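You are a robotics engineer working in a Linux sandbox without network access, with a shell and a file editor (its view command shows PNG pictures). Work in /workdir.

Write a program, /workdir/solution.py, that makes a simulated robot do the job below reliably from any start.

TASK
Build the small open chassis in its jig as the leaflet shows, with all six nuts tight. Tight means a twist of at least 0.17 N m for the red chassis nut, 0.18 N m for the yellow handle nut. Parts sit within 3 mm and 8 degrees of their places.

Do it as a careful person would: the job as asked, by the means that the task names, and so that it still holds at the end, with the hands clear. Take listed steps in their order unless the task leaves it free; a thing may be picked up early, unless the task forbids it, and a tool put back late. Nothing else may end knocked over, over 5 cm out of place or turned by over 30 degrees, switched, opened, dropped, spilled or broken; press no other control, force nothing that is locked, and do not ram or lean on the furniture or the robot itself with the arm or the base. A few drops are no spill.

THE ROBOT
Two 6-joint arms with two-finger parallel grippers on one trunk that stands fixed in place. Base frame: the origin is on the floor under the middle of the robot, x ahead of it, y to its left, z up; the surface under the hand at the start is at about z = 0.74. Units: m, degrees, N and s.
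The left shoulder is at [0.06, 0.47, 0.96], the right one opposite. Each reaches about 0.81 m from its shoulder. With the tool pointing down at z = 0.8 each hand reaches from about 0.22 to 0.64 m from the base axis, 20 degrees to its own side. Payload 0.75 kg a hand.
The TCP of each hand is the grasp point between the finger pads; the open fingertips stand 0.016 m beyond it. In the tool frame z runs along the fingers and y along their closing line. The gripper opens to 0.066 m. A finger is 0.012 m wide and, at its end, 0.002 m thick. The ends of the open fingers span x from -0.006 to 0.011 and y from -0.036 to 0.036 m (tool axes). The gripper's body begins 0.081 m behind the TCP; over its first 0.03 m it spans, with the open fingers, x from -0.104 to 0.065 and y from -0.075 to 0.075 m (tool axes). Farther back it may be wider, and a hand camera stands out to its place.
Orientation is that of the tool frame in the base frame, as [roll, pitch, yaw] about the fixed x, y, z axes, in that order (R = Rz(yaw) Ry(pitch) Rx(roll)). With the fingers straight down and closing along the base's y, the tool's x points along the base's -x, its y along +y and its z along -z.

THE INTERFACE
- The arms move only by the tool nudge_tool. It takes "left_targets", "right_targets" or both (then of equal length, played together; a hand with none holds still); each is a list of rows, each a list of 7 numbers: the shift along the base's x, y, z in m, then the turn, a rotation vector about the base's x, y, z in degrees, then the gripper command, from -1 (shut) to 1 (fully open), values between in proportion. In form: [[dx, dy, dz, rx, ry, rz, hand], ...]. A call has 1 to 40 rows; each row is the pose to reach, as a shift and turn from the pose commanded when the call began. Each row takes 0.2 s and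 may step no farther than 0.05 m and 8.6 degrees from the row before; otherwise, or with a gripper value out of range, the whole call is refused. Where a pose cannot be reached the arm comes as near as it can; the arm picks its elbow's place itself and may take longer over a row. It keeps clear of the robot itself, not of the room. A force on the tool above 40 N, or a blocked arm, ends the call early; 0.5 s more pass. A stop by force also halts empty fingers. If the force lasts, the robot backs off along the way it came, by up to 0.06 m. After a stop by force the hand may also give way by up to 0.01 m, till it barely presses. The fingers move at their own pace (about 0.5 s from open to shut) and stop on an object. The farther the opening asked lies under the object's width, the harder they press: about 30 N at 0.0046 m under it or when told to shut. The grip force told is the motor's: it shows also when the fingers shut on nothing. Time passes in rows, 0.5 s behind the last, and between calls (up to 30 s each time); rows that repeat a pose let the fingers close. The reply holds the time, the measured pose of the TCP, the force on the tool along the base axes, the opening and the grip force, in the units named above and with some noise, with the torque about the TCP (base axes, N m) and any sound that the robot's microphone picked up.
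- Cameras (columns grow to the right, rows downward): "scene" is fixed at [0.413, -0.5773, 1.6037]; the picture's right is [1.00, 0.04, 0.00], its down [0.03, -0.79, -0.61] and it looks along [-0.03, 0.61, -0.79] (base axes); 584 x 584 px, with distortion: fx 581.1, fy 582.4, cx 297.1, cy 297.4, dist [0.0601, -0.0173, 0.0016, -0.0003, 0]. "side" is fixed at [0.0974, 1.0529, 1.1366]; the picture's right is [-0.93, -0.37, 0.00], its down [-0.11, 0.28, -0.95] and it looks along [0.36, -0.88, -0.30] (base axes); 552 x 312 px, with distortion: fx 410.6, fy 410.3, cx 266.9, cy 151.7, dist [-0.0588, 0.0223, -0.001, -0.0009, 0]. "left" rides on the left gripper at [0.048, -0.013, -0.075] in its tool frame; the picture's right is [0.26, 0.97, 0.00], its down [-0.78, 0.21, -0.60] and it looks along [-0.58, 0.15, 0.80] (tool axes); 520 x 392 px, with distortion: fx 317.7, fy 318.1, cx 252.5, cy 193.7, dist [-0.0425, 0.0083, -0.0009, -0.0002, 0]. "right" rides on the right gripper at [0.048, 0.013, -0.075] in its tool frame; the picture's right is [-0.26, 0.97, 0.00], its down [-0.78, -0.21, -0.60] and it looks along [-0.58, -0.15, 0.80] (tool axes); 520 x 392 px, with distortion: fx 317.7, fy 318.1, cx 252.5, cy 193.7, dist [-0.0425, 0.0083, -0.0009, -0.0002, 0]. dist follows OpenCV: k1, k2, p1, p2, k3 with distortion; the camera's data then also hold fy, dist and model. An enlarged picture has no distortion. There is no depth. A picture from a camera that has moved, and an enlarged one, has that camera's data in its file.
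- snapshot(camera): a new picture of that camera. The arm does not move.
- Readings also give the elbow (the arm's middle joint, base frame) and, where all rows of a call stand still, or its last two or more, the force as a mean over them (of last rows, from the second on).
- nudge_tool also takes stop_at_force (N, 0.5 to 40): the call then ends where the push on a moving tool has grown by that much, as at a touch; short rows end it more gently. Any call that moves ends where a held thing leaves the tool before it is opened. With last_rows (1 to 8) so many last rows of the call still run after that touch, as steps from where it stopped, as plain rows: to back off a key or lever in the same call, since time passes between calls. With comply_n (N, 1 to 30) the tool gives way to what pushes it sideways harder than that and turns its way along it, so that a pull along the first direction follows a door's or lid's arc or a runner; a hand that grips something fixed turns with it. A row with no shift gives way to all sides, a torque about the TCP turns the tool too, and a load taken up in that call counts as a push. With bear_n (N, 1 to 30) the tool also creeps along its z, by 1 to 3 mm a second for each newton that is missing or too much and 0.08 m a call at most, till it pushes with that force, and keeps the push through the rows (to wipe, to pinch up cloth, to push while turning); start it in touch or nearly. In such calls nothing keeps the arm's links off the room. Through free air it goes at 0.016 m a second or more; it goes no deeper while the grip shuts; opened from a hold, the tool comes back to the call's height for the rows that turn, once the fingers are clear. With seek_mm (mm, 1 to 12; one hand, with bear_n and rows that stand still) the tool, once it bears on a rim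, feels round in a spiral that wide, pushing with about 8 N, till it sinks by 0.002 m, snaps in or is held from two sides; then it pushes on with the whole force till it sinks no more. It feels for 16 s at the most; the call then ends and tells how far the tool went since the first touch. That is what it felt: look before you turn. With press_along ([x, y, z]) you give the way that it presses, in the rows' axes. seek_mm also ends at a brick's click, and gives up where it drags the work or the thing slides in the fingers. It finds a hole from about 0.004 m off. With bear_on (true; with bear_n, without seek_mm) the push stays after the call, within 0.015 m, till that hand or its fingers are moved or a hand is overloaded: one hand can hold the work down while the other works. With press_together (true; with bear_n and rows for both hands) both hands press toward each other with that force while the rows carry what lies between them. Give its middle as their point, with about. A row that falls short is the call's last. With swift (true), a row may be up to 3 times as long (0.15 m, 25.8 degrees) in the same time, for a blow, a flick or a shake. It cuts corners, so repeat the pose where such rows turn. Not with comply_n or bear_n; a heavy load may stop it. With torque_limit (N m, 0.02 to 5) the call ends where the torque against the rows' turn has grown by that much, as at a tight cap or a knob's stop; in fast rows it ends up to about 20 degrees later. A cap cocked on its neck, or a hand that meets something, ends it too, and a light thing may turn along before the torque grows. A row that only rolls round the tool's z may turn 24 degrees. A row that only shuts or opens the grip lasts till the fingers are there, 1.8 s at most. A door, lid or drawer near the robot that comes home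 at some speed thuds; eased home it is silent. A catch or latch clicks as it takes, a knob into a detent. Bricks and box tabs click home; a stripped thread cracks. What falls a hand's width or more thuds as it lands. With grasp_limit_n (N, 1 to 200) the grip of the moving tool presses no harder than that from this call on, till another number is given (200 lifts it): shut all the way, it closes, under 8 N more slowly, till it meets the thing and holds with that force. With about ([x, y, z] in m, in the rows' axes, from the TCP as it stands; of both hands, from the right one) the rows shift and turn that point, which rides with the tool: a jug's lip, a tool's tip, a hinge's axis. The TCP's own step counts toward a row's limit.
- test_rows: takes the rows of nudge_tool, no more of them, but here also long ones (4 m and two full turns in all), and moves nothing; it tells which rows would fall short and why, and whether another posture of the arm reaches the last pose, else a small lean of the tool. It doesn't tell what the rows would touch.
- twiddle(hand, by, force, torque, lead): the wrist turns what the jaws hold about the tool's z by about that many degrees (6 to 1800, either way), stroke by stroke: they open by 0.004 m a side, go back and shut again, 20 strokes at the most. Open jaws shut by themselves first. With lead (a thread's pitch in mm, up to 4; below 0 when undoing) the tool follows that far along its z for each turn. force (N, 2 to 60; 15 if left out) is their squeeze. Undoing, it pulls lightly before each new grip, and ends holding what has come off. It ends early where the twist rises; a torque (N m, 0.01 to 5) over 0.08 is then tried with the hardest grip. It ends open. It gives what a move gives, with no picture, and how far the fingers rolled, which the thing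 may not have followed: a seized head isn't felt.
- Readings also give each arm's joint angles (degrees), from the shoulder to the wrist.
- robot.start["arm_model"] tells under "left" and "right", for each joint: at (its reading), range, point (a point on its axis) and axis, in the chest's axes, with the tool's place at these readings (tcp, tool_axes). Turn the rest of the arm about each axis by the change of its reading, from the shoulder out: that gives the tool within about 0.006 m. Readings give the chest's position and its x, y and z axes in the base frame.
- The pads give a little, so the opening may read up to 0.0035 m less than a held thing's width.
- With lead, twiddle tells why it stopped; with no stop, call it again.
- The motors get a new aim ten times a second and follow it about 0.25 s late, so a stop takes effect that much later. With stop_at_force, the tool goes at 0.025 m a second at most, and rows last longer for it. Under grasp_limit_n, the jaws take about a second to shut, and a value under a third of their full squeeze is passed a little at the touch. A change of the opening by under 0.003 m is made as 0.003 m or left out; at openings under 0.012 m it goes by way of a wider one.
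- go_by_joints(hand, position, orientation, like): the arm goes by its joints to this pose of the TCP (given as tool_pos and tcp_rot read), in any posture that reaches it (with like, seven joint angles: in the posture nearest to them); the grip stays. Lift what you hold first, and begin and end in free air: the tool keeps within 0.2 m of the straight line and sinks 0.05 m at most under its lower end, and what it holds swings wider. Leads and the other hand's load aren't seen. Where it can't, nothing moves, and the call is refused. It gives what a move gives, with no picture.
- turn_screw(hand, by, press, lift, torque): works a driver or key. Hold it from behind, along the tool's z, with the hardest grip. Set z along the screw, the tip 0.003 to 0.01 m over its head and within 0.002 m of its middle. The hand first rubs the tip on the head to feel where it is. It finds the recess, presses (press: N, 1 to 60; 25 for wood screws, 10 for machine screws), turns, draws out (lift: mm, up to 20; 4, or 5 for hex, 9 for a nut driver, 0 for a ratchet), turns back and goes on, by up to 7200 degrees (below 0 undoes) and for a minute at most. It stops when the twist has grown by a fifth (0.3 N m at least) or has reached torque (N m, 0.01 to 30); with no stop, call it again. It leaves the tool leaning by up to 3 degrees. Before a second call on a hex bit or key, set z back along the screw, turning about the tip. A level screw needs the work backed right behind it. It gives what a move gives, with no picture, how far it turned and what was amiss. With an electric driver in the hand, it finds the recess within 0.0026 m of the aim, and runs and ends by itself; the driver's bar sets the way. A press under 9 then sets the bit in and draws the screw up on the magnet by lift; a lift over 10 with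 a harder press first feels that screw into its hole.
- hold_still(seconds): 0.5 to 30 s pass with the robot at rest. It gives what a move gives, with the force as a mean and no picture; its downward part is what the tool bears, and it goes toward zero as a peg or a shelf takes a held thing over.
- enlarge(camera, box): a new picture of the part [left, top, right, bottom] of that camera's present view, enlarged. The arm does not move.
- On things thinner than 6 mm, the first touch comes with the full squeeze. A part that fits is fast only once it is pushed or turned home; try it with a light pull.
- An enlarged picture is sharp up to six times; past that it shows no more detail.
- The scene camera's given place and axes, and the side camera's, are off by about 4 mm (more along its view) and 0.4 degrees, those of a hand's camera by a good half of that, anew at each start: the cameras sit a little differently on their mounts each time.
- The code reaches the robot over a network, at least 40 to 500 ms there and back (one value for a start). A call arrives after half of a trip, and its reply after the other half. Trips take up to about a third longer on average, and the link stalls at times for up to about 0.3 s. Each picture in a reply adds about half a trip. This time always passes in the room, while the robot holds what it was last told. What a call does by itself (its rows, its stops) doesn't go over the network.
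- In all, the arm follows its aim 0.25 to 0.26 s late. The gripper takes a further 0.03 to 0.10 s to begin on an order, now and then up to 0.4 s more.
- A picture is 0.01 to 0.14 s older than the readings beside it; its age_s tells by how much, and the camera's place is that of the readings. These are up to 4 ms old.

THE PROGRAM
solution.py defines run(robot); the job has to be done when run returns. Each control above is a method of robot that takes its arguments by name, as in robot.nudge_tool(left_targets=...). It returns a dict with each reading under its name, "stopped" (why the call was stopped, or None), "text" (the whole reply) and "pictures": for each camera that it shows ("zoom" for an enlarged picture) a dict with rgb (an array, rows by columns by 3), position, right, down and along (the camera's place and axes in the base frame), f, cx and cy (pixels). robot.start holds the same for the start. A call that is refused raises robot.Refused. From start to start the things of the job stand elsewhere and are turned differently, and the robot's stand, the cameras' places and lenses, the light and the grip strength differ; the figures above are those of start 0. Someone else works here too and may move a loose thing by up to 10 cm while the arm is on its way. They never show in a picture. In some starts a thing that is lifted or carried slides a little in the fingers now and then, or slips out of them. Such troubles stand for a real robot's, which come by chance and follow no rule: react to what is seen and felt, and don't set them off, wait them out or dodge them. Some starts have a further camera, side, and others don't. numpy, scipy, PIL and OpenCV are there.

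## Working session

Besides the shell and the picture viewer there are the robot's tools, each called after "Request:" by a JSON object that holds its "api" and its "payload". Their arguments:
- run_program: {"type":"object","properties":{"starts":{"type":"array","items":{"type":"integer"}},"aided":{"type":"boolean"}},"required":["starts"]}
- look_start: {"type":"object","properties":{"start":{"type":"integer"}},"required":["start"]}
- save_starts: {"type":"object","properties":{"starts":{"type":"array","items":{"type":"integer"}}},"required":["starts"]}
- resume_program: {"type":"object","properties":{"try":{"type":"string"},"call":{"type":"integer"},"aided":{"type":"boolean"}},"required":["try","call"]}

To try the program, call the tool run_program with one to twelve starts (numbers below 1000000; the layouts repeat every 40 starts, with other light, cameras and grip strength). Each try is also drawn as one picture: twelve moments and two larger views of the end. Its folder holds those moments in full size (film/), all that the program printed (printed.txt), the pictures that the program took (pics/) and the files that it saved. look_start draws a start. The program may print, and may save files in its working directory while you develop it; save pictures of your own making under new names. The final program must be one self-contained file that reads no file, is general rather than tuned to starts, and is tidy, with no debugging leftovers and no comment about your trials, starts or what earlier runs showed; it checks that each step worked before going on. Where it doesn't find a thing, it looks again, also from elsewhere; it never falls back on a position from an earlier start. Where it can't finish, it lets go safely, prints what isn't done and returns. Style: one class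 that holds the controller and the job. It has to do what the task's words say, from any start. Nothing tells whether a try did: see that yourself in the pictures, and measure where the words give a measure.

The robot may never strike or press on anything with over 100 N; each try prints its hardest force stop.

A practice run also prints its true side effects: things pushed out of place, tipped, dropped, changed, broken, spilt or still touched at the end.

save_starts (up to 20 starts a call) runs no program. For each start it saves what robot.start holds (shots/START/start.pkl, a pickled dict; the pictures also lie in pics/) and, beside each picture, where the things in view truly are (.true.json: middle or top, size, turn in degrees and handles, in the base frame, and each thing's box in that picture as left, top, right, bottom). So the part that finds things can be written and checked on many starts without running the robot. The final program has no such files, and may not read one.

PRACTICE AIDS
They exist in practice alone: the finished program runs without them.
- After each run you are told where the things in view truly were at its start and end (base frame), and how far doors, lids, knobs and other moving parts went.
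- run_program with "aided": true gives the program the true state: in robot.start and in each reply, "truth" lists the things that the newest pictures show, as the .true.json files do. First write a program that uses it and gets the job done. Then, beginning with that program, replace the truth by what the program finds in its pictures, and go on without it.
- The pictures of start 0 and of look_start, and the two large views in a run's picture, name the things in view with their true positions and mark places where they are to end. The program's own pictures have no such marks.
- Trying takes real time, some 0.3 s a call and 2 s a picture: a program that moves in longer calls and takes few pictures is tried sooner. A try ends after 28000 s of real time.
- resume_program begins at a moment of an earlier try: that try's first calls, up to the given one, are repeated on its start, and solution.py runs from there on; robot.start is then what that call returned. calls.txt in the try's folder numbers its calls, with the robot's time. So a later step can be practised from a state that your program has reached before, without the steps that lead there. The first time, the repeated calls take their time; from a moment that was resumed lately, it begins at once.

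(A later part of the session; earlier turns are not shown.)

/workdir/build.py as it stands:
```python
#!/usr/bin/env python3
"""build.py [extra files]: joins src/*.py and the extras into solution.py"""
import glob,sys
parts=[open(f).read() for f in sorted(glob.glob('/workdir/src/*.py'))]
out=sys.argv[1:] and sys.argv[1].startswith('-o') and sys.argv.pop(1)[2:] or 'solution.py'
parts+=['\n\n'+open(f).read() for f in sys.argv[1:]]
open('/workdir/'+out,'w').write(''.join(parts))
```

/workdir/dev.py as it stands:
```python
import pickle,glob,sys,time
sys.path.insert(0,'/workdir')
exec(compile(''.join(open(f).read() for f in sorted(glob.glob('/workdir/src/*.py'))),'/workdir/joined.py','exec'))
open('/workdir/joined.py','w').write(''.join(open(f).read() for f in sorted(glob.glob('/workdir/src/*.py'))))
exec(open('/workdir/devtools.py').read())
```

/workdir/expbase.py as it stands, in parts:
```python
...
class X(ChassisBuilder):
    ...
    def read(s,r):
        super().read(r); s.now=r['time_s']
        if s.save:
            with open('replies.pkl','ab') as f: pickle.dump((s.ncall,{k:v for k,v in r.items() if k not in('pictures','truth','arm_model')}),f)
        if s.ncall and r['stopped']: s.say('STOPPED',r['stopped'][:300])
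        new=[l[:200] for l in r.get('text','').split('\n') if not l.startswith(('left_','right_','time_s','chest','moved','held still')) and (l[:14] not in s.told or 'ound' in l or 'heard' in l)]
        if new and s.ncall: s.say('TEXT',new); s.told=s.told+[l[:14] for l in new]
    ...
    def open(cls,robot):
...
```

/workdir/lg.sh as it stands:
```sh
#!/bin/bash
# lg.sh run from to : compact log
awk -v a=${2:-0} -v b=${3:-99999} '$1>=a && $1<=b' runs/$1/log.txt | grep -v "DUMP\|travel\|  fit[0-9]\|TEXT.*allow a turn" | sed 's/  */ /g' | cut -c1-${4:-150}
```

```bash
cd /workdir && (OMP_NUM_THREADS=1 timeout 550 python3 p1.py 0 1 2 3 4 5 6 7 8 9 > /tmp/p1a.txt 2>&1 &  OMP_NUM_THREADS=1 timeout 550 python3 p1.py 10 11 12 13 14 15 16 17 18 19 > /tmp/p1b.txt 2>&1; wait); grep -c . /tmp/p1a.txt /tmp/p1b.txt; grep NONE /tmp/p1a.txt /tmp/p1b.txt; grep -oE " [lr]([6-9]|[1-9][0-9])\.[0-9]/[^ ]*" /tmp/p1a.txt /tmp/p1b.txt; ./lg.sh 038_start20 440 1100 | cut -c1-260
```

```text
/tmp/p1a.txt:10
/tmp/p1b.txt:10
/tmp/p1a.txt: r8.5/l25/q57,78s>
/tmp/p1b.txt: r8.8/l25/q49,90s>
/tmp/p1b.txt: l8.6/l45/q115,43
/tmp/p1b.txt: l8.1/l40/q108,41
/tmp/p1b.txt: r12.7/l45/q44,48s
 440 819s PLAN cross left cost 0.6 w 20.0 tip [-30.0 0.0 6.4] lean 5 from [-8.2 373.1 -0.0 0.0 0.0 0.5] to [-0.3 90.0 42.5 0.0 0.0 0.0] 0.0s
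 449 838s settle 1 q3 137 [3.1 -0.1 4.7 -0.2 -1.0 0.2]
 452 843s picked gap 19.4 sq 19.8 tips in part [-28.3 -0.0 7.4]
 457 850s measured cross [0.8 -1.0 44.0 -0.8 -0.8 0.2] F [2.0 -1.8 3.4] gap 19.4
 464 858s settle 7 q3 98 [0.5 -1.0 3.6 -0.9 -0.0 -0.1]
 467 858s measured cross [0.9 -1.1 36.3 -0.6 0.0 -0.3] F [3.5 -4.1 -0.8] gap 19.4
 467 858s settle 0 q3 98 [0.5 -0.7 3.6 -0.6 0.0 -0.0]
 471 861s measured cross [0.6 0.0 30.3 0.6 0.5 -0.5] F [0.1 -1.8 4.0] gap 19.4
 475 864s measured cross [1.1 -1.0 0.8 -1.4 -0.3 -0.1] F [0.7 -0.3 8.1] gap 19.4
 480 868s measured cross [0.7 -0.8 0.6 -0.3 -0.2 0.2] F [0.3 -0.3 -7.0] gap 26.4
 480 868s DELIVERED cross [0.7 88.7 42.5 0.0 -0.0 -0.0] True
 485 879s INSPECT cross 2 0.65 0.68 0.69
 486 881s PLAN red right cost 0.2 w 24.0 tip [0.0 0.0 6.4] lean 5 from [123.0 -388.6 0.0 0.0 -0.0 7.0] to [60.3 -89.8 62.6 0.0 0.0 0.0] 0.0s
 492 892s SETBACK RuntimeError("the hand's camera does not see the red nut") < next_step:2382 next_step:2229 pick:2343 pick:1889 locate:1808
 499 902s SURVEY [503.2 -334.4 749.0] missing {} 2s
 499 902s upright[-160.0 18.6 0.0 0.0] carrier[9.0 -304.8 0.0 0.0] red[-135.5 -256.6 0.0 0.0] handle[-13.5 -170.8 0.0 0.0] upright[-8.1 491.1 -0.0 0.0
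 500 905s PLAN red right cost 0.7 w 24.0 tip [0.0 0.0 7.7] lean 20 from [188.1 -445.3 0.7 0.1 -0.6 -1.1] to [60.3 -89.8 62.6 0.0 0.0 0.0] 0.1s
 508 916s settle 1 q3 99 [2.6 1.1 6.4 0.3 -0.6 -0.2]
 511 921s picked gap 21.3 sq 20.1 tips in part [0.9 0.3 7.7]
 516 928s measured red [0.4 1.9 19.8 -4.7 3.8 0.1] F [0.8 1.3 4.1] gap 21.3
 525 938s settle 9 q3 83 [1.0 1.0 4.2 -1.3 0.4 -0.7]
 528 938s measured red [1.6 1.0 16.0 -1.3 0.2 -0.7] F [-2.0 -1.0 -1.6] gap 21.3
 533 944s settle 5 q3 83 [0.6 1.0 4.7 -1.6 0.6 -0.6]
 537 945s measured red [-0.4 -1.3 10.9 -2.3 0.9 -0.6] F [-6.2 -8.6 1.6] gap 21.3
 541 948s measured red [0.8 1.2 -0.3 -0.7 0.6 -0.1] F [8.1 10.2 -2.7] gap 21.3
 546 951s measured red [-0.6 -0.5 8.4 -0.2 0.4 0.3] F [9.5 11.5 -3.1] gap 30.4
 546 951s DELIVERED red [60.0 -90.8 71.0 0.0 0.0 45.3] True
 547 953s STROKES right lean 0 -149 315
 551 960s measured red [0.4 -0.3 7.4 -0.2 -0.2 0.1] F [1.4 1.6 4.1] gap 30.4
 555 975s felt C1[0.2,0.4,37.6] 30.4/0
 558 975s measured red [0.5 0.3 7.1 0.6 0.1 0.6] F [3.1 3.9 1.6] gap 30.4
 567 1002s felt C1[-0.3,-1.1,-4.0] 21.8/5(-1-3.2) o-0 21.8/2(-1-1.3) o-0
 570 1002s measured red [0.3 0.4 5.6 0.3 0.1 1.4] F [2.1 1.9 -4.7] gap 31.7
 580 1029s felt C1[-1.1,-1.1,-2.5] 21.8/-1(3-4.5) o-4 C1[2.0,0.5,3.4] 21.8/4(-0-3.1) o-1
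 583 1029s measured red [0.4 0.4 3.9 0.1 0.2 2.0] F [1.1 2.1 -4.2] gap 31.7
 592 1056s felt 21.8/0(2-4.3) o-4 C1[1.7,0.7,5.0] 21.8/4(-1-1.5) o-0
 595 1056s measured red [0.5 0.4 2.3 0.2 0.1 2.6] F [8.0 11.6 -3.3] gap 31.7
 599 1069s felt 23.1/18(1-4.6) o-2
 602 1069s measured red [0.4 0.4 1.3 0.2 -0.2 2.9] F [4.9 5.4 -3.5] gap 31.0
 605 1073s felt C3[-1.0,-1.3,-2.0]
 612 1083s felt 31.0/1 31.0/4 31.0/3 31.0/2 31.0/-2 31.0/3
 621 1094s felt 23.1/14(1-0.4) 22.4/1(1-0.4) 21.6/-2(0-0.0) 21.6/20(0-0.9) 21.6/26(-1-0.0) 22.2/19(-1-0.0) 21.8/6(-1-0.3) 16.1/16(-1+0.1)
 621 1094s PULLED False
 623 1097s felt o-3
 626 1097s measured red [0.2 -0.2 0.5 -0.2 0.3 3.7] F [3.0 3.4 -5.6] gap 31.0
 626 1097s SETBACK RuntimeError('the red nut has not come tight') < next_step:2382 next_step:2221 tighten:2365 tighten:2161
 633 1106s SURVEY [440.5 -35.6 802.6] missing {} 1s
 633 1106s upright[-160.0 18.6 0.0 0.0] carrier[9.0 -304.8 0.0 0.0] red[-135.5 -256.6 0.0 0.0] handle[-13.5 -170.8 0.0 0.0] upright[-8.1 491.1 -0.0 0.
 634 1108s STROKES right lean 10 -338 45
 639 1116s measured red [0.2 -0.1 0.7 0.3 -0.0 3.6] F [2.9 2.1 2.3] gap 31.0
 644 1127s felt C2[-1.9,-0.8,37.2] 31.0/9
 647 1127s measured red [-2.0 0.4 3.5 -0.6 0.2 3.6] F [12.0 15.1 -4.8] gap 31.0
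 712 1249s felt C1[-0.4,0.3,-3.4] 22.9/11(-2-1.0) o-1 22.9/13(-1-0.9) o0 23.3/10(-1-1.9) o0 22.9/16(-2-1.3) o1 23.1/16(-0-1.7) o1 22.7/12(-1-1.5) o-3 
 715 1249s measured red [-2.1 0.5 3.7 -0.7 0.3 3.5] F [11.2 15.4 -4.4] gap 31.5
 717 1252s felt C1[0.2,-0.1,-2.6]
 719 1262s wriggled
 720 1263s felt o-0
 723 1263s measured red [-2.1 0.5 3.8 -0.6 0.4 3.2] F [8.0 10.9 -5.3] gap 31.5
 729 1275s SETBACK RuntimeError('the fingers have slipped off the red nut') < next_step:2382 next_step:2221 tighten:2365 tighten:2154 run_down:2099
 737 1286s SURVEY [440.5 -35.6 802.6] missing {} 1s
 737 1286s upright[-160.0 18.6 0.0 0.0] carrier[9.0 -304.8 0.0 0.0] red[-135.5 -256.6 0.0 0.0] handle[-13.5 -170.8 0.0 0.0] upright[-8.1 491.1 -0.0 0.
 738 1288s STROKES left lean 30 -60 45
 743 1312s felt 22.2/21(0-3.0) o0 12.8/21(0-3.8)
 746 1312s measured red [0.1 -0.3 0.5 -0.3 -0.1 3.5] F [4.7 -3.2 2.6] gap 31.5
 750 1322s felt C1[-3.7,9.3,34.7] 31.5/14
 753 1322s measured red [0.2 -0.2 0.6 -0.1 -0.3 3.2] F [11.6 -14.8 -5.4] gap 31.5
 760 1333s felt 31.5/-5 31.5/3 31.5/-5 31.5/6 31.5/10 31.5/6
 763 1337s felt 21.6/28(-0-0.1) 22.4/31(-0-0.1)
 763 1337s PULLED True
 765 1339s felt o-3
 768 1339s measured red [0.1 -0.2 0.4 -0.2 0.0 3.5] F [11.4 -13.6 -5.5] gap 31.5
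 768 1339s TIGHT red [60.5 -89.9 63.0 -0.1 0.1 48.5]
 769 1341s PLAN red right cost 3.1 w 24.0 tip [0.0 0.0 9.5] lean 45 from [240.4 -283.1 0.0 0.0 -0.0 -50.8] to [59.7 90.2 62.5 0.0 0.0 0.0] 3.1s
 778 1370s settle 0 q3 86 [1.1 -0.1 5.0 -0.1 -0.2 -0.3]
 781 1375s picked gap 21.3 sq 19.8 tips in part [0.1 -0.2 10.6]
 786 1384s measured red [1.4 2.4 25.3 0.1 0.1 0.1] F [0.0 0.0 3.8] gap 21.3
 801 1400s settle 15 q3 50 [1.3 1.0 5.9 -0.3 0.5 0.3]
 804 1400s measured red [1.5 0.5 19.4 0.0 0.9 0.2] F [12.9 21.6 -5.3] gap 21.3
 804 1400s settle 0 q3 50 [1.0 1.0 6.7 0.0 0.9 0.2]
 808 1403s measured red [0.9 -1.7 12.1 -0.5 1.3 0.0] F [-1.9 -4.0 4.2] gap 21.3
 812 1405s measured red [0.9 -1.2 11.5 -0.1 1.3 0.0] F [0.6 2.4 4.0] gap 21.3
 816 1407s measured red [0.7 -1.4 18.2 -0.3 1.3 0.1] F [4.2 7.9 -7.0] gap 21.3
 820 1412s settle 4 q3 51 [0.7 0.8 5.4 -0.2 0.4 0.3]
 823 1412s measured red [1.3 0.4 18.3 -0.1 0.3 0.2] F [-1.1 -3.8 -1.8] gap 21.3
 823 1412s settle 0 q3 51 [0.9 0.8 5.6 -0.1 0.3 0.2]
 827 1414s measured red [0.6 -0.3 9.8 -0.8 0.6 0.3] F [-1.7 -2.3 3.9] gap 21.3
 831 1416s measured red [0.1 0.3 -0.2 -0.2 0.7 -0.1] F [11.0 19.8 -4.2] gap 21.3
 836 1420s measured red [-0.0 0.6 6.0 -0.4 0.5 -0.0] F [10.2 18.2 -5.4] gap 30.4
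 836 1420s DELIVERED red [60.3 90.3 68.5 0.0 -0.0 -45.0] True
 837 1422s STROKES left lean 0 -240 315
 844 1444s measured red [0.7 -0.3 6.8 0.3 0.1 0.1] F [2.6 -1.4 4.3] gap 31.5
 848 1460s felt C1[1.5,-1.2,34.4] 31.5/4
 851 1460s measured red [0.7 -0.2 6.5 0.1 -0.0 -0.8] F [-1.6 2.1 -5.3] gap 31.5
 860 1486s felt C1[-0.8,2.1,-1.7] 21.8/3(1-2.5) o-3 21.8/8(-0-0.9) o-0
 863 1486s measured red [0.4 -0.1 4.7 -0.1 -0.4 -1.3] F [6.2 -4.4 -5.1] gap 31.7
 871 1512s felt 21.8/-2(-0-0.7) o-0 21.8/-3(-1-0.6) o-0
 874 1512s measured red [0.4 -0.2 3.0 0.2 -0.3 -1.5] F [4.2 -3.7 -3.1] gap 31.7
 882 1538s felt 21.8/-2(0-1.0) o-2 21.8/1(-0-1.1) o-3
 885 1538s measured red [0.2 -0.1 0.8 0.3 0.0 -2.2] F [1.9 -1.1 -5.0] gap 31.7
 892 1548s felt 31.7/-6 31.7/-2 31.7/-2 31.7/2 31.7/0 31.7/7
 935 1601s felt 21.3/8(-0-0.3) 21.3/2(-1+0.1) 21.3/4(-0-0.0) 21.3/4(-0-0.1) 21.3/5(-1-0.0) 21.3/5(-1-0.0) 21.3/3(-1-0.2) 21.3/5(-1-0.0) 21.3/5(-1-0.0)
 935 1601s PULLED True
 937 1603s felt o-1
 940 1603s measured red [0.3 -0.3 0.7 -0.1 0.2 -0.8] F [0.3 -0.4 -7.0] gap 31.2
 940 1603s TIGHT red [59.9 89.9 63.3 -0.1 0.2 -45.8]
 941 1605s PLAN red right cost 0.5 w 24.0 tip [0.0 0.0 6.9] lean 10 from [-73.0 -442.3 0.0 0.0 -0.0 -7.5] to [-59.7 -90.2 62.6 0.0 0.0 0.0] 0.0s
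 953 1633s settle 2 q3 134 [4.3 1.9 5.3 0.9 -1.7 0.1]
 956 1638s picked gap 21.6 sq 19.8 tips in part [-0.1 -0.0 6.5]
 961 1647s measured red [1.6 -2.1 23.1 -0.2 -0.6 0.3] F [1.1 2.7 3.7] gap 21.6
 974 1661s settle 13 q3 62 [0.5 1.2 4.9 0.2 -0.1 0.1]
 977 1661s measured red [0.8 0.9 17.5 0.2 -0.1 0.1] F [-5.3 -9.1 -1.6] gap 21.6
 977 1661s settle 0 q3 62 [0.4 1.1 4.8 0.2 -0.1 0.1]
 981 1663s measured red [-0.3 -1.1 8.1 -0.1 0.2 -0.2] F [-6.8 -12.2 1.0] gap 21.6
 985 1665s measured red [0.2 0.1 -0.3 -0.0 0.0 -0.3] F [-0.5 -0.7 10.0] gap 21.6
 990 1669s measured red [0.0 0.2 6.3 0.3 0.0 0.0] F [1.7 2.3 -5.6] gap 29.7
 990 1669s DELIVERED red [-59.6 -90.4 68.8 0.0 0.0 30.0] True
 991 1671s STROKES right lean 0 -138 315
 995 1676s measured red [0.0 -0.2 6.2 0.2 0.1 -0.1] F [1.0 0.7 4.1] gap 29.7
 999 1692s felt C1[0.3,1.1,35.6] 29.7/4
1002 1692s measured red [0.1 -0.4 6.4 0.2 0.1 -1.2] F [-3.7 -6.2 2.4] gap 29.7
1011 1718s felt C1[-1.6,-2.4,-2.1] 23.3/2(0-2.5) o-2 23.1/-1(0-1.9) o-1
1014 1718s measured red [0.4 -0.0 4.6 0.4 0.3 -1.0] F [3.9 7.6 -3.8] gap 31.2
1023 1745s felt C1[-1.6,-1.5,-0.7] 21.8/10(-1-2.5) o-2 21.8/2(2-3.0) o-2
1026 1745s measured red [0.3 -0.1 2.9 0.2 0.3 -1.5] F [0.5 -0.4 -5.6] gap 31.7
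1034 1770s felt 21.8/3(-1-2.7) o-1 21.8/4(-1-1.4) o-0
1037 1770s measured red [0.3 -0.1 1.2 0.0 0.3 -1.3] F [3.4 7.2 -4.2] gap 30.8
1044 1781s felt 30.8/1 30.8/-1 30.8/-1 30.8/-4 30.8/7 30.8/0
1089 1840s felt 21.3/3(1-0.2) 21.3/-2(0-0.2) 21.3/2(0-0.0) 21.3/2(0-0.0) 21.3/10(0-0.1) 21.3/11(0-0.0) 21.3/10(0-0.0) 21.3/-2(-0-0.1) 21.3/6(-0+0.0) 2
1098 1851s felt 22.7/13(-0-0.6) 23.1/9(-1-0.5) 22.9/6(-1-0.3) 22.0/-8(-2-0.2) 21.6/12(-2-0.1) 21.6/29(-2-0.1) 22.0/28(-2+0.2) 22.7/26(-2-0.2)
1098 1851s PULLED True
1100 1853s felt o-0
```

```bash
cd /workdir && rm -rf src_old6 && cp -r src src_old6 && cat e10.py && python3 build.py devtools.py expbase.py e10.py && python3 -c "import ast;ast.parse(open('solution.py').read())" && df -h . | tail -1 && du -sh runs
```

```text
def run(robot):
    go(robot,MAXSET=10,TMAX=7000)
/dev/vda        252G  7.5G   74G  10% /
5.9G	runs
```

Request:
{"api": "run_program", "payload": {"starts": [21,61,101,60,62,66]}}

```text
start 21: the program ran to its end; ended at 3017 s after 1735 calls; force stops 0; side effects: none; picture: runs/040_start21/film.png
truly, at the start (base frame, m): chassis foot middle [0.241, 0.022, 0.773], turned 117.0 degrees; chassis foot middle [0.203, 0.26, 0.773], turned 78.0 degrees; chassis foot middle [0.21, -0.229, 0.773], turned -46.0 degrees; chassis foot middle [0.281, -0.31, 0.773], turned 120.0 degrees; long black rail middle [0.298, 0.17, 0.755], turned -3.0 degrees; black cross rail middle [0.339, 0.307, 0.791], turned 6.0 degrees; silver upright middle [0.431, 0.178, 0.77], turned -148.0 degrees; blue board carrier middle [0.34, -0.244, 0.748], turned 22.0 degrees; long black rail middle [0.337, 0.234, 0.755], turned -7.0 degrees; black cross rail middle [0.517, 0.338, 0.791], turned 6.0 degrees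; silver upright middle [0.215, 0.335, 0.77], turned 165.0 degrees; blue board carrier middle [0.545, -0.343, 0.748], turned 17.0 degrees; orange carrying handle middle [0.286, -0.157, 0.758], turned -3.0 degrees; red chassis nut middle [0.413, -0.378, 0.747], turned -33.0 degrees; red chassis nut middle [0.367, -0.389, 0.747], turned 93.0 degrees; red chassis nut middle [0.264, -0.388, 0.747], turned -158.0 degrees
truly, at the end (base frame, m): chassis foot middle [0.44, 0.09, 0.781], turned -1.0 degrees; chassis foot middle [0.32, 0.09, 0.781], turned 0.0 degrees; chassis foot middle [0.32, -0.09, 0.781], turned -2.0 degrees; chassis foot middle [0.44, -0.09, 0.781], turned 89.0 degrees; long black rail middle [0.44, 0.0, 0.778], turned -90.0 degrees; black cross rail middle [0.38, -0.09, 0.834], turned 0.0 degrees; silver upright middle [0.38, 0.09, 0.833], turned 180.0 degrees; blue board carrier middle [0.38, -0.035, 0.791], turned 0.0 degrees; long black rail middle [0.32, 0.0, 0.778], turned -90.0 degrees; black cross rail middle [0.38, 0.09, 0.834], turned -1.0 degrees; silver upright middle [0.38, -0.089, 0.833], turned -180.0 degrees; blue board carrier middle [0.38, 0.035, 0.791], turned 0.0 degrees; orange carrying handle middle [0.38, 0.001, 0.881], turned 90.0 degrees; red chassis nut middle [0.44, 0.09, 0.81], turned 53.0 degrees; red chassis nut middle [0.44, -0.09, 0.81], turned 115.0 degrees; red chassis nut middle [0.32, -0.09, 0.81], turned -77.0 degrees
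255 570s the hand's camera does not see the long rail
266 587s the long rail is not where it was
762 1391s stopped in row 39 (right hand): the held thing left the tool; the commanded pose is now the measured one
The chassis is built and its six nuts are tight.
end 1735 3016.6 19 6

start 61: the program ran to its end; ended at 3066 s after 1674 calls; force stops 0; side effects: none; picture: runs/040_start61/film.png
truly, at the start (base frame, m): chassis foot middle [0.241, 0.022, 0.773], turned 117.0 degrees; chassis foot middle [0.203, 0.26, 0.773], turned 78.0 degrees; chassis foot middle [0.21, -0.229, 0.773], turned -46.0 degrees; chassis foot middle [0.281, -0.31, 0.773], turned 120.0 degrees; long black rail middle [0.298, 0.17, 0.755], turned -3.0 degrees; black cross rail middle [0.339, 0.307, 0.791], turned 6.0 degrees; silver upright middle [0.431, 0.178, 0.77], turned -148.0 degrees; blue board carrier middle [0.34, -0.244, 0.748], turned 22.0 degrees; long black rail middle [0.337, 0.234, 0.755], turned -7.0 degrees; black cross rail middle [0.517, 0.338, 0.791], turned 6.0 degrees; silver upright middle [0.215, 0.335, 0.77], turned 165.0 degrees; blue board carrier middle [0.545, -0.343, 0.748], turned 17.0 degrees; orange carrying handle middle [0.286, -0.157, 0.758], turned -3.0 degrees; red chassis nut middle [0.413, -0.378, 0.747], turned -33.0 degrees; red chassis nut middle [0.367, -0.389, 0.747], turned 93.0 degrees; red chassis nut middle [0.264, -0.388, 0.747], turned -158.0 degrees
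truly, at the end (base frame, m): chassis foot middle [0.44, 0.09, 0.781], turned 0.0 degrees; chassis foot middle [0.32, 0.09, 0.781], turned -1.0 degrees; chassis foot middle [0.32, -0.09, 0.781], turned -2.0 degrees; chassis foot middle [0.44, -0.09, 0.781], turned 89.0 degrees; long black rail middle [0.44, 0.0, 0.778], turned -90.0 degrees; black cross rail middle [0.381, -0.09, 0.834], turned 1.0 degrees; silver upright middle [0.381, 0.089, 0.833], turned 180.0 degrees; blue board carrier middle [0.381, -0.035, 0.791], turned 0.0 degrees; long black rail middle [0.32, -0.001, 0.778], turned -90.0 degrees; black cross rail middle [0.38, 0.09, 0.834], turned 0.0 degrees; silver upright middle [0.381, -0.09, 0.833], turned -180.0 degrees; blue board carrier middle [0.38, 0.035, 0.791], turned 0.0 degrees; orange carrying handle middle [0.381, 0.0, 0.881], turned 90.0 degrees; red chassis nut middle [0.44, 0.09, 0.81], turned 47.0 degrees; red chassis nut middle [0.44, -0.09, 0.81], turned 114.0 degrees; red chassis nut middle [0.32, 0.09, 0.81], turned 156.0 degrees
The chassis is built and its six nuts are tight.
end 1674 3066.0 19 6

start 101: the program ran to its end; ended at 3128 s after 1676 calls; force stops 0; side effects: none; picture: runs/040_start101/film.png
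truly, at the start (base frame, m): chassis foot middle [0.241, 0.022, 0.773], turned 117.0 degrees; chassis foot middle [0.203, 0.26, 0.773], turned 78.0 degrees; chassis foot middle [0.21, -0.229, 0.773], turned -46.0 degrees; chassis foot middle [0.281, -0.31, 0.773], turned 120.0 degrees; long black rail middle [0.298, 0.17, 0.755], turned -3.0 degrees; black cross rail middle [0.339, 0.307, 0.791], turned 6.0 degrees; silver upright middle [0.431, 0.178, 0.77], turned -148.0 degrees; blue board carrier middle [0.34, -0.244, 0.748], turned 22.0 degrees; long black rail middle [0.337, 0.234, 0.755], turned -7.0 degrees; black cross rail middle [0.517, 0.338, 0.791], turned 6.0 degrees; silver upright middle [0.215, 0.335, 0.77], turned 165.0 degrees; blue board carrier middle [0.545, -0.343, 0.748], turned 17.0 degrees; orange carrying handle middle [0.286, -0.157, 0.758], turned -3.0 degrees; red chassis nut middle [0.413, -0.378, 0.747], turned -33.0 degrees; red chassis nut middle [0.367, -0.389, 0.747], turned 93.0 degrees; red chassis nut middle [0.264, -0.388, 0.747], turned -158.0 degrees
truly, at the end (base frame, m): chassis foot middle [0.44, 0.09, 0.781], turned 0.0 degrees; chassis foot middle [0.32, 0.09, 0.781], turned 0.0 degrees; chassis foot middle [0.32, -0.09, 0.781], turned -2.0 degrees; chassis foot middle [0.44, -0.09, 0.781], turned 89.0 degrees; long black rail middle [0.44, 0.0, 0.778], turned -90.0 degrees; black cross rail middle [0.381, -0.09, 0.834], turned 1.0 degrees; silver upright middle [0.38, 0.089, 0.833], turned 180.0 degrees; blue board carrier middle [0.38, -0.034, 0.791], turned 0.0 degrees; long black rail middle [0.32, 0.0, 0.778], turned -90.0 degrees; black cross rail middle [0.38, 0.089, 0.834], turned 0.0 degrees; silver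 upright middle [0.381, -0.09, 0.833], turned 90.0 degrees; blue board carrier middle [0.38, 0.036, 0.791], turned 0.0 degrees; orange carrying handle middle [0.38, 0.0, 0.881], turned 90.0 degrees; red chassis nut middle [0.44, 0.09, 0.81], turned 38.0 degrees; red chassis nut middle [0.32, 0.09, 0.81], turned 158.0 degrees; red chassis nut middle [0.44, -0.09, 0.81], turned -147.0 degrees
The chassis is built and its six nuts are tight.
end 1676 3128.2 19 6

start 60: the program ran to its end; ended at 3307 s after 1818 calls; force stops 0; side effects: none; picture: runs/040_start60/film.png
truly, at the start (base frame, m): chassis foot middle [0.233, 0.184, 0.773], turned 26.0 degrees; chassis foot middle [0.252, 0.323, 0.773], turned -146.0 degrees; chassis foot middle [0.244, -0.032, 0.773], turned -180.0 degrees; chassis foot middle [0.205, -0.108, 0.773], turned 146.0 degrees; long black rail middle [0.327, 0.228, 0.755], turned 0.0 degrees; black cross rail middle [0.465, 0.347, 0.791], turned -13.0 degrees; silver upright middle [0.22, 0.069, 0.77], turned -168.0 degrees; blue board carrier middle [0.389, -0.184, 0.748], turned -10.0 degrees; long black rail middle [0.404, 0.288, 0.755], turned 1.0 degrees; black cross rail middle [0.373, 0.423, 0.791], turned 1.0 degrees; silver upright middle [0.374, 0.542, 0.77], turned 128.0 degrees; blue board carrier middle [0.388, -0.254, 0.748], turned 16.0 degrees; orange carrying handle middle [0.366, -0.121, 0.758], turned -8.0 degrees; red chassis nut middle [0.618, -0.234, 0.747], turned 115.0 degrees; red chassis nut middle [0.244, -0.206, 0.747], turned -33.0 degrees; red chassis nut middle [0.501, -0.339, 0.747], turned -19.0 degrees
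truly, at the end (base frame, m): chassis foot middle [0.32, -0.04, 0.781], turned 89.0 degrees; chassis foot middle [0.44, 0.14, 0.781], turned 178.0 degrees; chassis foot middle [0.44, -0.04, 0.781], turned -92.0 degrees; chassis foot middle [0.32, 0.14, 0.781], turned -92.0 degrees; long black rail middle [0.319, 0.05, 0.778], turned -90.0 degrees; black cross rail middle [0.38, -0.039, 0.834], turned 0.0 degrees; silver upright middle [0.381, -0.038, 0.833], turned -180.0 degrees; blue board carrier middle [0.38, 0.086, 0.791], turned 0.0 degrees; long black rail middle [0.44, 0.05, 0.778], turned -90.0 degrees; black cross rail middle [0.38, 0.14, 0.834], turned -1.0 degrees; silver upright middle [0.38, 0.14, 0.833], turned 90.0 degrees; blue board carrier middle [0.38, 0.016, 0.791], turned 0.0 degrees; orange carrying handle middle [0.381, 0.051, 0.881], turned 90.0 degrees; red chassis nut middle [0.44, 0.14, 0.81], turned 104.0 degrees; red chassis nut middle [0.32, 0.14, 0.81], turned -90.0 degrees; red chassis nut middle [0.44, -0.04, 0.81], turned 11.0 degrees
134 351s the foot has left the left hand
1311 2381s the right hand is held up on its way
The chassis is built and its six nuts are tight.
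end 1818 3306.3 19 6

start 62: the program ran to its end; ended at 2747 s after 1738 calls; force stops 0; side effects: none; picture: runs/040_start62/film.png
truly, at the start (base frame, m): chassis foot middle [0.248, 0.008, 0.773], turned -19.0 degrees; chassis foot middle [0.211, 0.133, 0.773], turned -56.0 degrees; chassis foot middle [0.241, 0.062, 0.773], turned -62.0 degrees; chassis foot middle [0.286, -0.191, 0.773], turned -166.0 degrees; long black rail middle [0.218, 0.366, 0.755], turned 85.0 degrees; black cross rail middle [0.403, 0.4, 0.791], turned 12.0 degrees; silver upright middle [0.277, 0.371, 0.77], turned -38.0 degrees; blue board carrier middle [0.311, -0.13, 0.748], turned 9.0 degrees; long black rail middle [0.361, 0.313, 0.755], turned 6.0 degrees; black cross rail middle [0.385, 0.491, 0.791], turned -32.0 degrees; silver upright middle [0.229, 0.211, 0.77], turned 50.0 degrees; blue board carrier middle [0.487, -0.18, 0.748], turned 162.0 degrees; orange carrying handle middle [0.317, -0.052, 0.758], turned -9.0 degrees; red chassis nut middle [0.34, -0.329, 0.747], turned 7.0 degrees; red chassis nut middle [0.294, -0.269, 0.747], turned 26.0 degrees; red chassis nut middle [0.541, -0.254, 0.747], turned -23.0 degrees
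truly, at the end (base frame, m): chassis foot middle [0.44, 0.01, 0.781], turned -2.0 degrees; chassis foot middle [0.32, 0.19, 0.781], turned -92.0 degrees; chassis foot middle [0.44, 0.19, 0.781], turned -91.0 degrees; chassis foot middle [0.32, 0.01, 0.781], turned -92.0 degrees; long black rail middle [0.32, 0.099, 0.778], turned 90.0 degrees; black cross rail middle [0.381, 0.009, 0.834], turned 0.0 degrees; silver upright middle [0.277, 0.371, 0.77], turned -38.0 degrees; blue board carrier middle [0.249, 0.06, 0.748], turned 90.0 degrees; long black rail middle [0.44, 0.099, 0.778], turned -90.0 degrees; black cross rail middle [0.38, 0.189, 0.834], turned 0.0 degrees; silver upright middle [0.229, 0.211, 0.77], turned 50.0 degrees; blue board carrier middle [0.38, 0.065, 0.791], turned 180.0 degrees; orange carrying handle middle [0.317, -0.052, 0.758], turned -9.0 degrees; red chassis nut middle [0.44, 0.19, 0.81], turned 49.0 degrees; red chassis nut middle [0.32, 0.19, 0.81], turned 11.0 degrees; red chassis nut middle [0.44, 0.01, 0.81], turned 12.0 degrees
203 422s the left hand is held up on its way
219 445s the left hand is held up on its way
235 472s the left hand is held up on its way
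1156 1942s the right hand is held up on its way
1492 2445s the left hand is held up on its way
1558 2516s the left hand is held up on its way
1574 2542s the left hand is held up on its way
1590 2570s the left hand is held up on its way
1656 2645s the left hand is held up on its way
1722 2717s the left hand is held up on its way
1738 2747s the left hand is held up on its way
stopped early
end 1738 2747.0 13 4

start 66: the program ran to its end; ended at 1294 s after 1251 calls; force stops 0; side effects: fr long0 is still touched; picture: runs/040_start66/film.png
truly, at the start (base frame, m): chassis foot middle [0.294, 0.344, 0.773], turned 139.0 degrees; chassis foot middle [0.24, -0.355, 0.773], turned 33.0 degrees; chassis foot middle [0.287, -0.171, 0.773], turned 169.0 degrees; chassis foot middle [0.396, -0.323, 0.773], turned -134.0 degrees; long black rail middle [0.405, 0.058, 0.755], turned 4.0 degrees; black cross rail middle [0.441, 0.193, 0.791], turned 9.0 degrees; silver upright middle [0.276, 0.007, 0.77], turned 29.0 degrees; blue board carrier middle [0.579, -0.529, 0.748], turned 77.0 degrees; long black rail middle [0.322, 0.117, 0.755], turned 1.0 degrees; black cross rail middle [0.485, 0.267, 0.791], turned -17.0 degrees; silver upright middle [0.308, 0.297, 0.77], turned 164.0 degrees; blue board carrier middle [0.415, -0.546, 0.748], turned -3.0 degrees; orange carrying handle middle [0.327, -0.265, 0.758], turned -5.0 degrees; red chassis nut middle [0.43, -0.431, 0.747], turned -97.0 degrees; red chassis nut middle [0.601, -0.374, 0.747], turned -114.0 degrees; red chassis nut middle [0.309, -0.354, 0.747], turned 22.0 degrees
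truly, at the end (base frame, m): chassis foot middle [0.37, -0.19, 0.781], turned 0.0 degrees; chassis foot middle [0.49, -0.19, 0.781], turned 90.0 degrees; chassis foot middle [0.49, -0.01, 0.781], turned 180.0 degrees; chassis foot middle [0.37, -0.01, 0.781], turned -90.0 degrees; long black rail middle [0.497, -0.088, 0.881], turned 88.0 degrees; black cross rail middle [0.441, 0.193, 0.791], turned 9.0 degrees; silver upright middle [0.276, 0.007, 0.77], turned 29.0 degrees; blue board carrier middle [0.579, -0.529, 0.748], turned 77.0 degrees; long black rail middle [0.322, 0.117, 0.755], turned 1.0 degrees; black cross rail middle [0.485, 0.267, 0.791], turned -17.0 degrees; silver upright middle [0.308, 0.297, 0.77], turned 164.0 degrees; blue board carrier middle [0.415, -0.546, 0.748], turned -3.0 degrees; orange carrying handle middle [0.327, -0.265, 0.758], turned -5.0 degrees; red chassis nut middle [0.43, -0.431, 0.747], turned -97.0 degrees; red chassis nut middle [0.601, -0.374, 0.747], turned -114.0 degrees; red chassis nut middle [0.309, -0.354, 0.747], turned 22.0 degrees
624 776s the long rail does not go down onto its seat
836 941s the long rail does not enter its place
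1031 1089s the long rail does not enter its place
1237 1274s the right hand is held up on its way
1240 1277s the right arm finds no clear way
1242 1280s the right arm finds no clear way
1244 1282s the right arm finds no clear way
1246 1285s the right arm finds no clear way
1248 1289s the right arm finds no clear way
1250 1292s the right arm finds no clear way
1251 1294s the right arm finds no clear way
stopped early
end 1251 1294.5 4 0
```

```bash
cd /workdir && ./lg.sh 040_start62 170 260 | cut -c1-330; echo ......; ./lg.sh 040_start62 1120 1160 | cut -c1-330; echo .....; ./lg.sh 040_start62 1440 1745 | grep -v "^[0-9]* [0-9]*s [a-z]*[*\[]" | cut -c1-330
```

```text
 172 390s picked gap 22.9 sq 28.4 tips in part [0.4 -0.1 8.4]
 177 396s measured foot [-0.5 0.6 16.5 0.1 -0.6 -0.1] F [1.0 -1.3 4.1] gap 22.9
 178 398s settle 1 q3 89 [2.3 -1.3 6.0 -0.4 -1.1 0.0]
 181 398s measured foot [2.3 -1.3 9.0 -0.4 -1.2 0.0] F [-0.1 -0.1 3.4] gap 22.9
 181 398s settle 0 q3 89 [2.3 -1.3 5.9 -0.4 -1.2 0.0]
 185 401s measured foot [0.6 -0.2 2.7 -0.1 -0.7 0.1] F [-0.6 0.6 7.2] gap 22.9
 189 404s measured foot [-0.2 0.3 0.3 0.1 -0.6 -0.3] F [-4.9 3.5 5.2] gap 22.9
 194 407s measured foot [-0.5 0.1 0.3 -0.1 1.7 0.0] F [0.8 -0.7 -7.9] gap 30.0
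 194 407s DELIVERED foot [59.4 90.2 8.3 0.0 0.0 0.0] True
 195 409s PLAN foot left cost 1.1 w 6.0 tip [0.0 0.0 25.0] lean 0 from [-169.1 33.0 -0.0 0.0 0.0 33.8] to [-60.1 89.9 8.2 0.0 0.0 0.0] 0.1s
 203 422s TEXT ["left hand out of reach, approached as far as the arm can: row 3 (row 3: the arm would meet the robot's body; short by 0.014 m and 0.0
 203 422s SETBACK RuntimeError('the left hand is held up on its way') < next_step:2398 next_step:2245 pick:2359 pick:1908 expect:1216
 211 432s SURVEY [224.2 144.7 747.0] missing {} 1s
 211 432s carrier[-67.7 -229.0 0.0 0.0] carrier[107.6 -280.1 0.0 0.0] handle[-62.9 -151.9 0.0 0.0] upright[-151.5 110.5 -0.0 0.0] red[161.2 -353.8 0.0
 212 435s PLAN foot left cost 1.3 w 6.0 tip [0.0 0.0 25.0] lean 0 from [-169.3 31.4 -0.0 0.0 0.0 33.7] to [-60.1 89.9 8.2 0.0 0.0 0.0] 0.1s
 219 445s SETBACK RuntimeError('the left hand is held up on its way') < next_step:2398 next_step:2245 pick:2359 pick:1908 expect:1216
 227 456s SURVEY [224.0 143.0 747.0] missing {} 1s
 227 456s carrier[-67.7 -229.0 0.0 0.0] carrier[107.6 -280.1 0.0 0.0] handle[-62.9 -151.9 0.0 0.0] upright[-151.5 110.5 -0.0 0.0] red[161.2 -353.8 0.0
 228 458s PLAN foot left cost 1.4 w 6.0 tip [0.0 0.0 25.4] lean 5 from [-169.4 31.7 -0.0 0.0 0.0 33.7] to [-60.1 89.9 8.2 0.0 0.0 0.0] 0.1s
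 235 472s SETBACK RuntimeError('the left hand is held up on its way') < next_step:2398 next_step:2245 pick:2359 pick:1908 expect:1216
 243 486s SURVEY [223.9 143.4 747.0] missing {} 1s
 243 486s carrier[-67.7 -229.0 0.0 0.0] carrier[107.6 -280.1 0.0 0.0] handle[-62.9 -151.9 0.0 0.0] upright[-151.5 110.5 -0.0 0.0] red[161.2 -353.8 0.0
 244 488s PLAN foot left cost 1.4 w 6.0 tip [0.0 0.0 25.9] lean 10 from [-169.8 32.1 -0.0 0.0 0.0 33.5] to [-60.1 89.9 8.2 0.0 0.0 0.0] 0.1s
 252 500s settle 1 q3 108 [0.8 -1.3 4.9 -0.3 0.1 -0.3]
 255 505s picked gap 4.1 sq 28.2 tips in part [0.1 0.1 26.4]
 260 511s measured foot [0.8 1.6 16.2 0.5 -0.8 3.0] F [1.7 -1.0 3.3] gap 4.1
......
1139 1906s felt 21.5/2(-1-0.3) 21.5/11(-1+0.0) 21.5/8(-1-0.0) 21.5/10(-1+0.0) 21.5/11(-1-0.2) 21.5/7(-1-0.0) 21.5/9(-1-0.1) 21.5/12(-1-0.0) 21.5/6(-1-
1139 1906s PULLED True
1141 1909s felt o-1
1144 1909s measured red [-0.1 0.1 0.4 -0.0 -0.1 0.4] F [1.7 -1.3 -6.7] gap 31.4
1144 1909s TIGHT red [59.8 90.1 63.0 -0.1 -0.1 60.4]
1145 1911s PLAN red right cost 3.0 w 24.0 tip [0.0 0.0 9.2] lean 40 from [-84.4 -368.5 0.0 0.0 0.0 -29.6] to [-60.1 89.9 62.5 0.0 0.0 0.0] 0.5s
1156 1942s TEXT ["right hand out of reach, approached as far as the arm can: row 4 (row 4: the arm would meet the robot's body; short by 0.006 m and 0
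1156 1942s SETBACK RuntimeError('the right hand is held up on its way') < next_step:2398 next_step:2245 pick:2359 pick:1908 expect:1216
.....
1490 2444s settle 48 q3 108 [2.7 -4.4 10.6 -1.4 -0.8 0.4]
1492 2445s SETBACK RuntimeError('the left hand is held up on its way') < next_step:2398 next_step:2245 pick:2359 pick:1911 expect:1216
1500 2458s SURVEY [262.0 71.4 744.5] missing {} 1s
1501 2461s PLAN carrier left cost 1.6 w 18.000000000000004 tip [30.0 0.0 2.9] lean 5 from [-131.3 -39.7 0.0 -0.0 0.0 90.1] to [-0.0 35.0 42.5 0.0 0.0 
1556 2515s settle 48 q3 80 [2.3 -6.3 8.3 -1.7 -0.7 0.1]
1558 2516s SETBACK RuntimeError('the left hand is held up on its way') < next_step:2398 next_step:2245 pick:2359 pick:1911 expect:1216
1566 2528s SURVEY [262.0 71.9 744.5] missing {} 1s
1567 2531s PLAN carrier left cost 2.0 w 18.000000000000004 tip [10.0 0.0 3.8] lean 15 from [-131.6 -40.0 0.0 -0.0 0.0 90.1] to [-0.0 35.0 42.5 0.0 0.0
1574 2542s SETBACK RuntimeError('the left hand is held up on its way') < next_step:2398 next_step:2245 pick:2359 pick:1908 expect:1216
1582 2553s SURVEY [261.7 71.7 744.5] missing {} 1s
1583 2555s PLAN carrier left cost 2.4 w 18.000000000000004 tip [0.0 0.0 4.6] lean 25 from [-131.5 -40.1 0.0 -0.0 0.0 90.0] to [-0.0 35.0 42.5 0.0 0.0 
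1590 2570s SETBACK RuntimeError('the left hand is held up on its way') < next_step:2398 next_step:2245 pick:2359 pick:1908 expect:1216
1598 2586s SURVEY [261.8 71.6 744.5] missing {} 1s
1599 2588s PLAN carrier left cost 2.4 w 18.000000000000004 tip [-40.0 0.0 2.5] lean 0 from [-131.4 -39.5 -0.0 -0.0 0.0 90.1] to [-0.0 35.0 42.5 0.0 0.
1654 2643s settle 48 q3 104 [2.8 -7.5 8.3 -1.8 -0.7 0.3]
1656 2645s SETBACK RuntimeError('the left hand is held up on its way') < next_step:2398 next_step:2245 pick:2359 pick:1911 expect:1216
1664 2658s SURVEY [261.9 72.2 744.5] missing {} 1s
1665 2660s PLAN carrier left cost 2.6 w 18.000000000000004 tip [-20.0 0.0 3.4] lean 10 from [-131.3 -39.7 -0.0 -0.0 0.0 90.1] to [-0.0 35.0 42.5 0.0 0
1720 2715s settle 48 q3 108 [-0.4 2.3 9.6 0.4 0.2 -0.1]
1722 2717s SETBACK RuntimeError('the left hand is held up on its way') < next_step:2398 next_step:2245 pick:2359 pick:1911 expect:1216
1730 2731s SURVEY [262.0 71.9 744.5] missing {} 1s
1731 2733s PLAN carrier left cost 2.6 w 18.000000000000004 tip [-40.0 0.0 3.8] lean 15 from [-131.3 -39.7 0.0 -0.0 0.0 90.1] to [-0.0 35.0 42.5 0.0 0.
1738 2747s SETBACK RuntimeError('the left hand is held up on its way') < next_step:2398 next_step:2245 pick:2359 pick:1908 expect:1216
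1738 2747s END cpu 168
```

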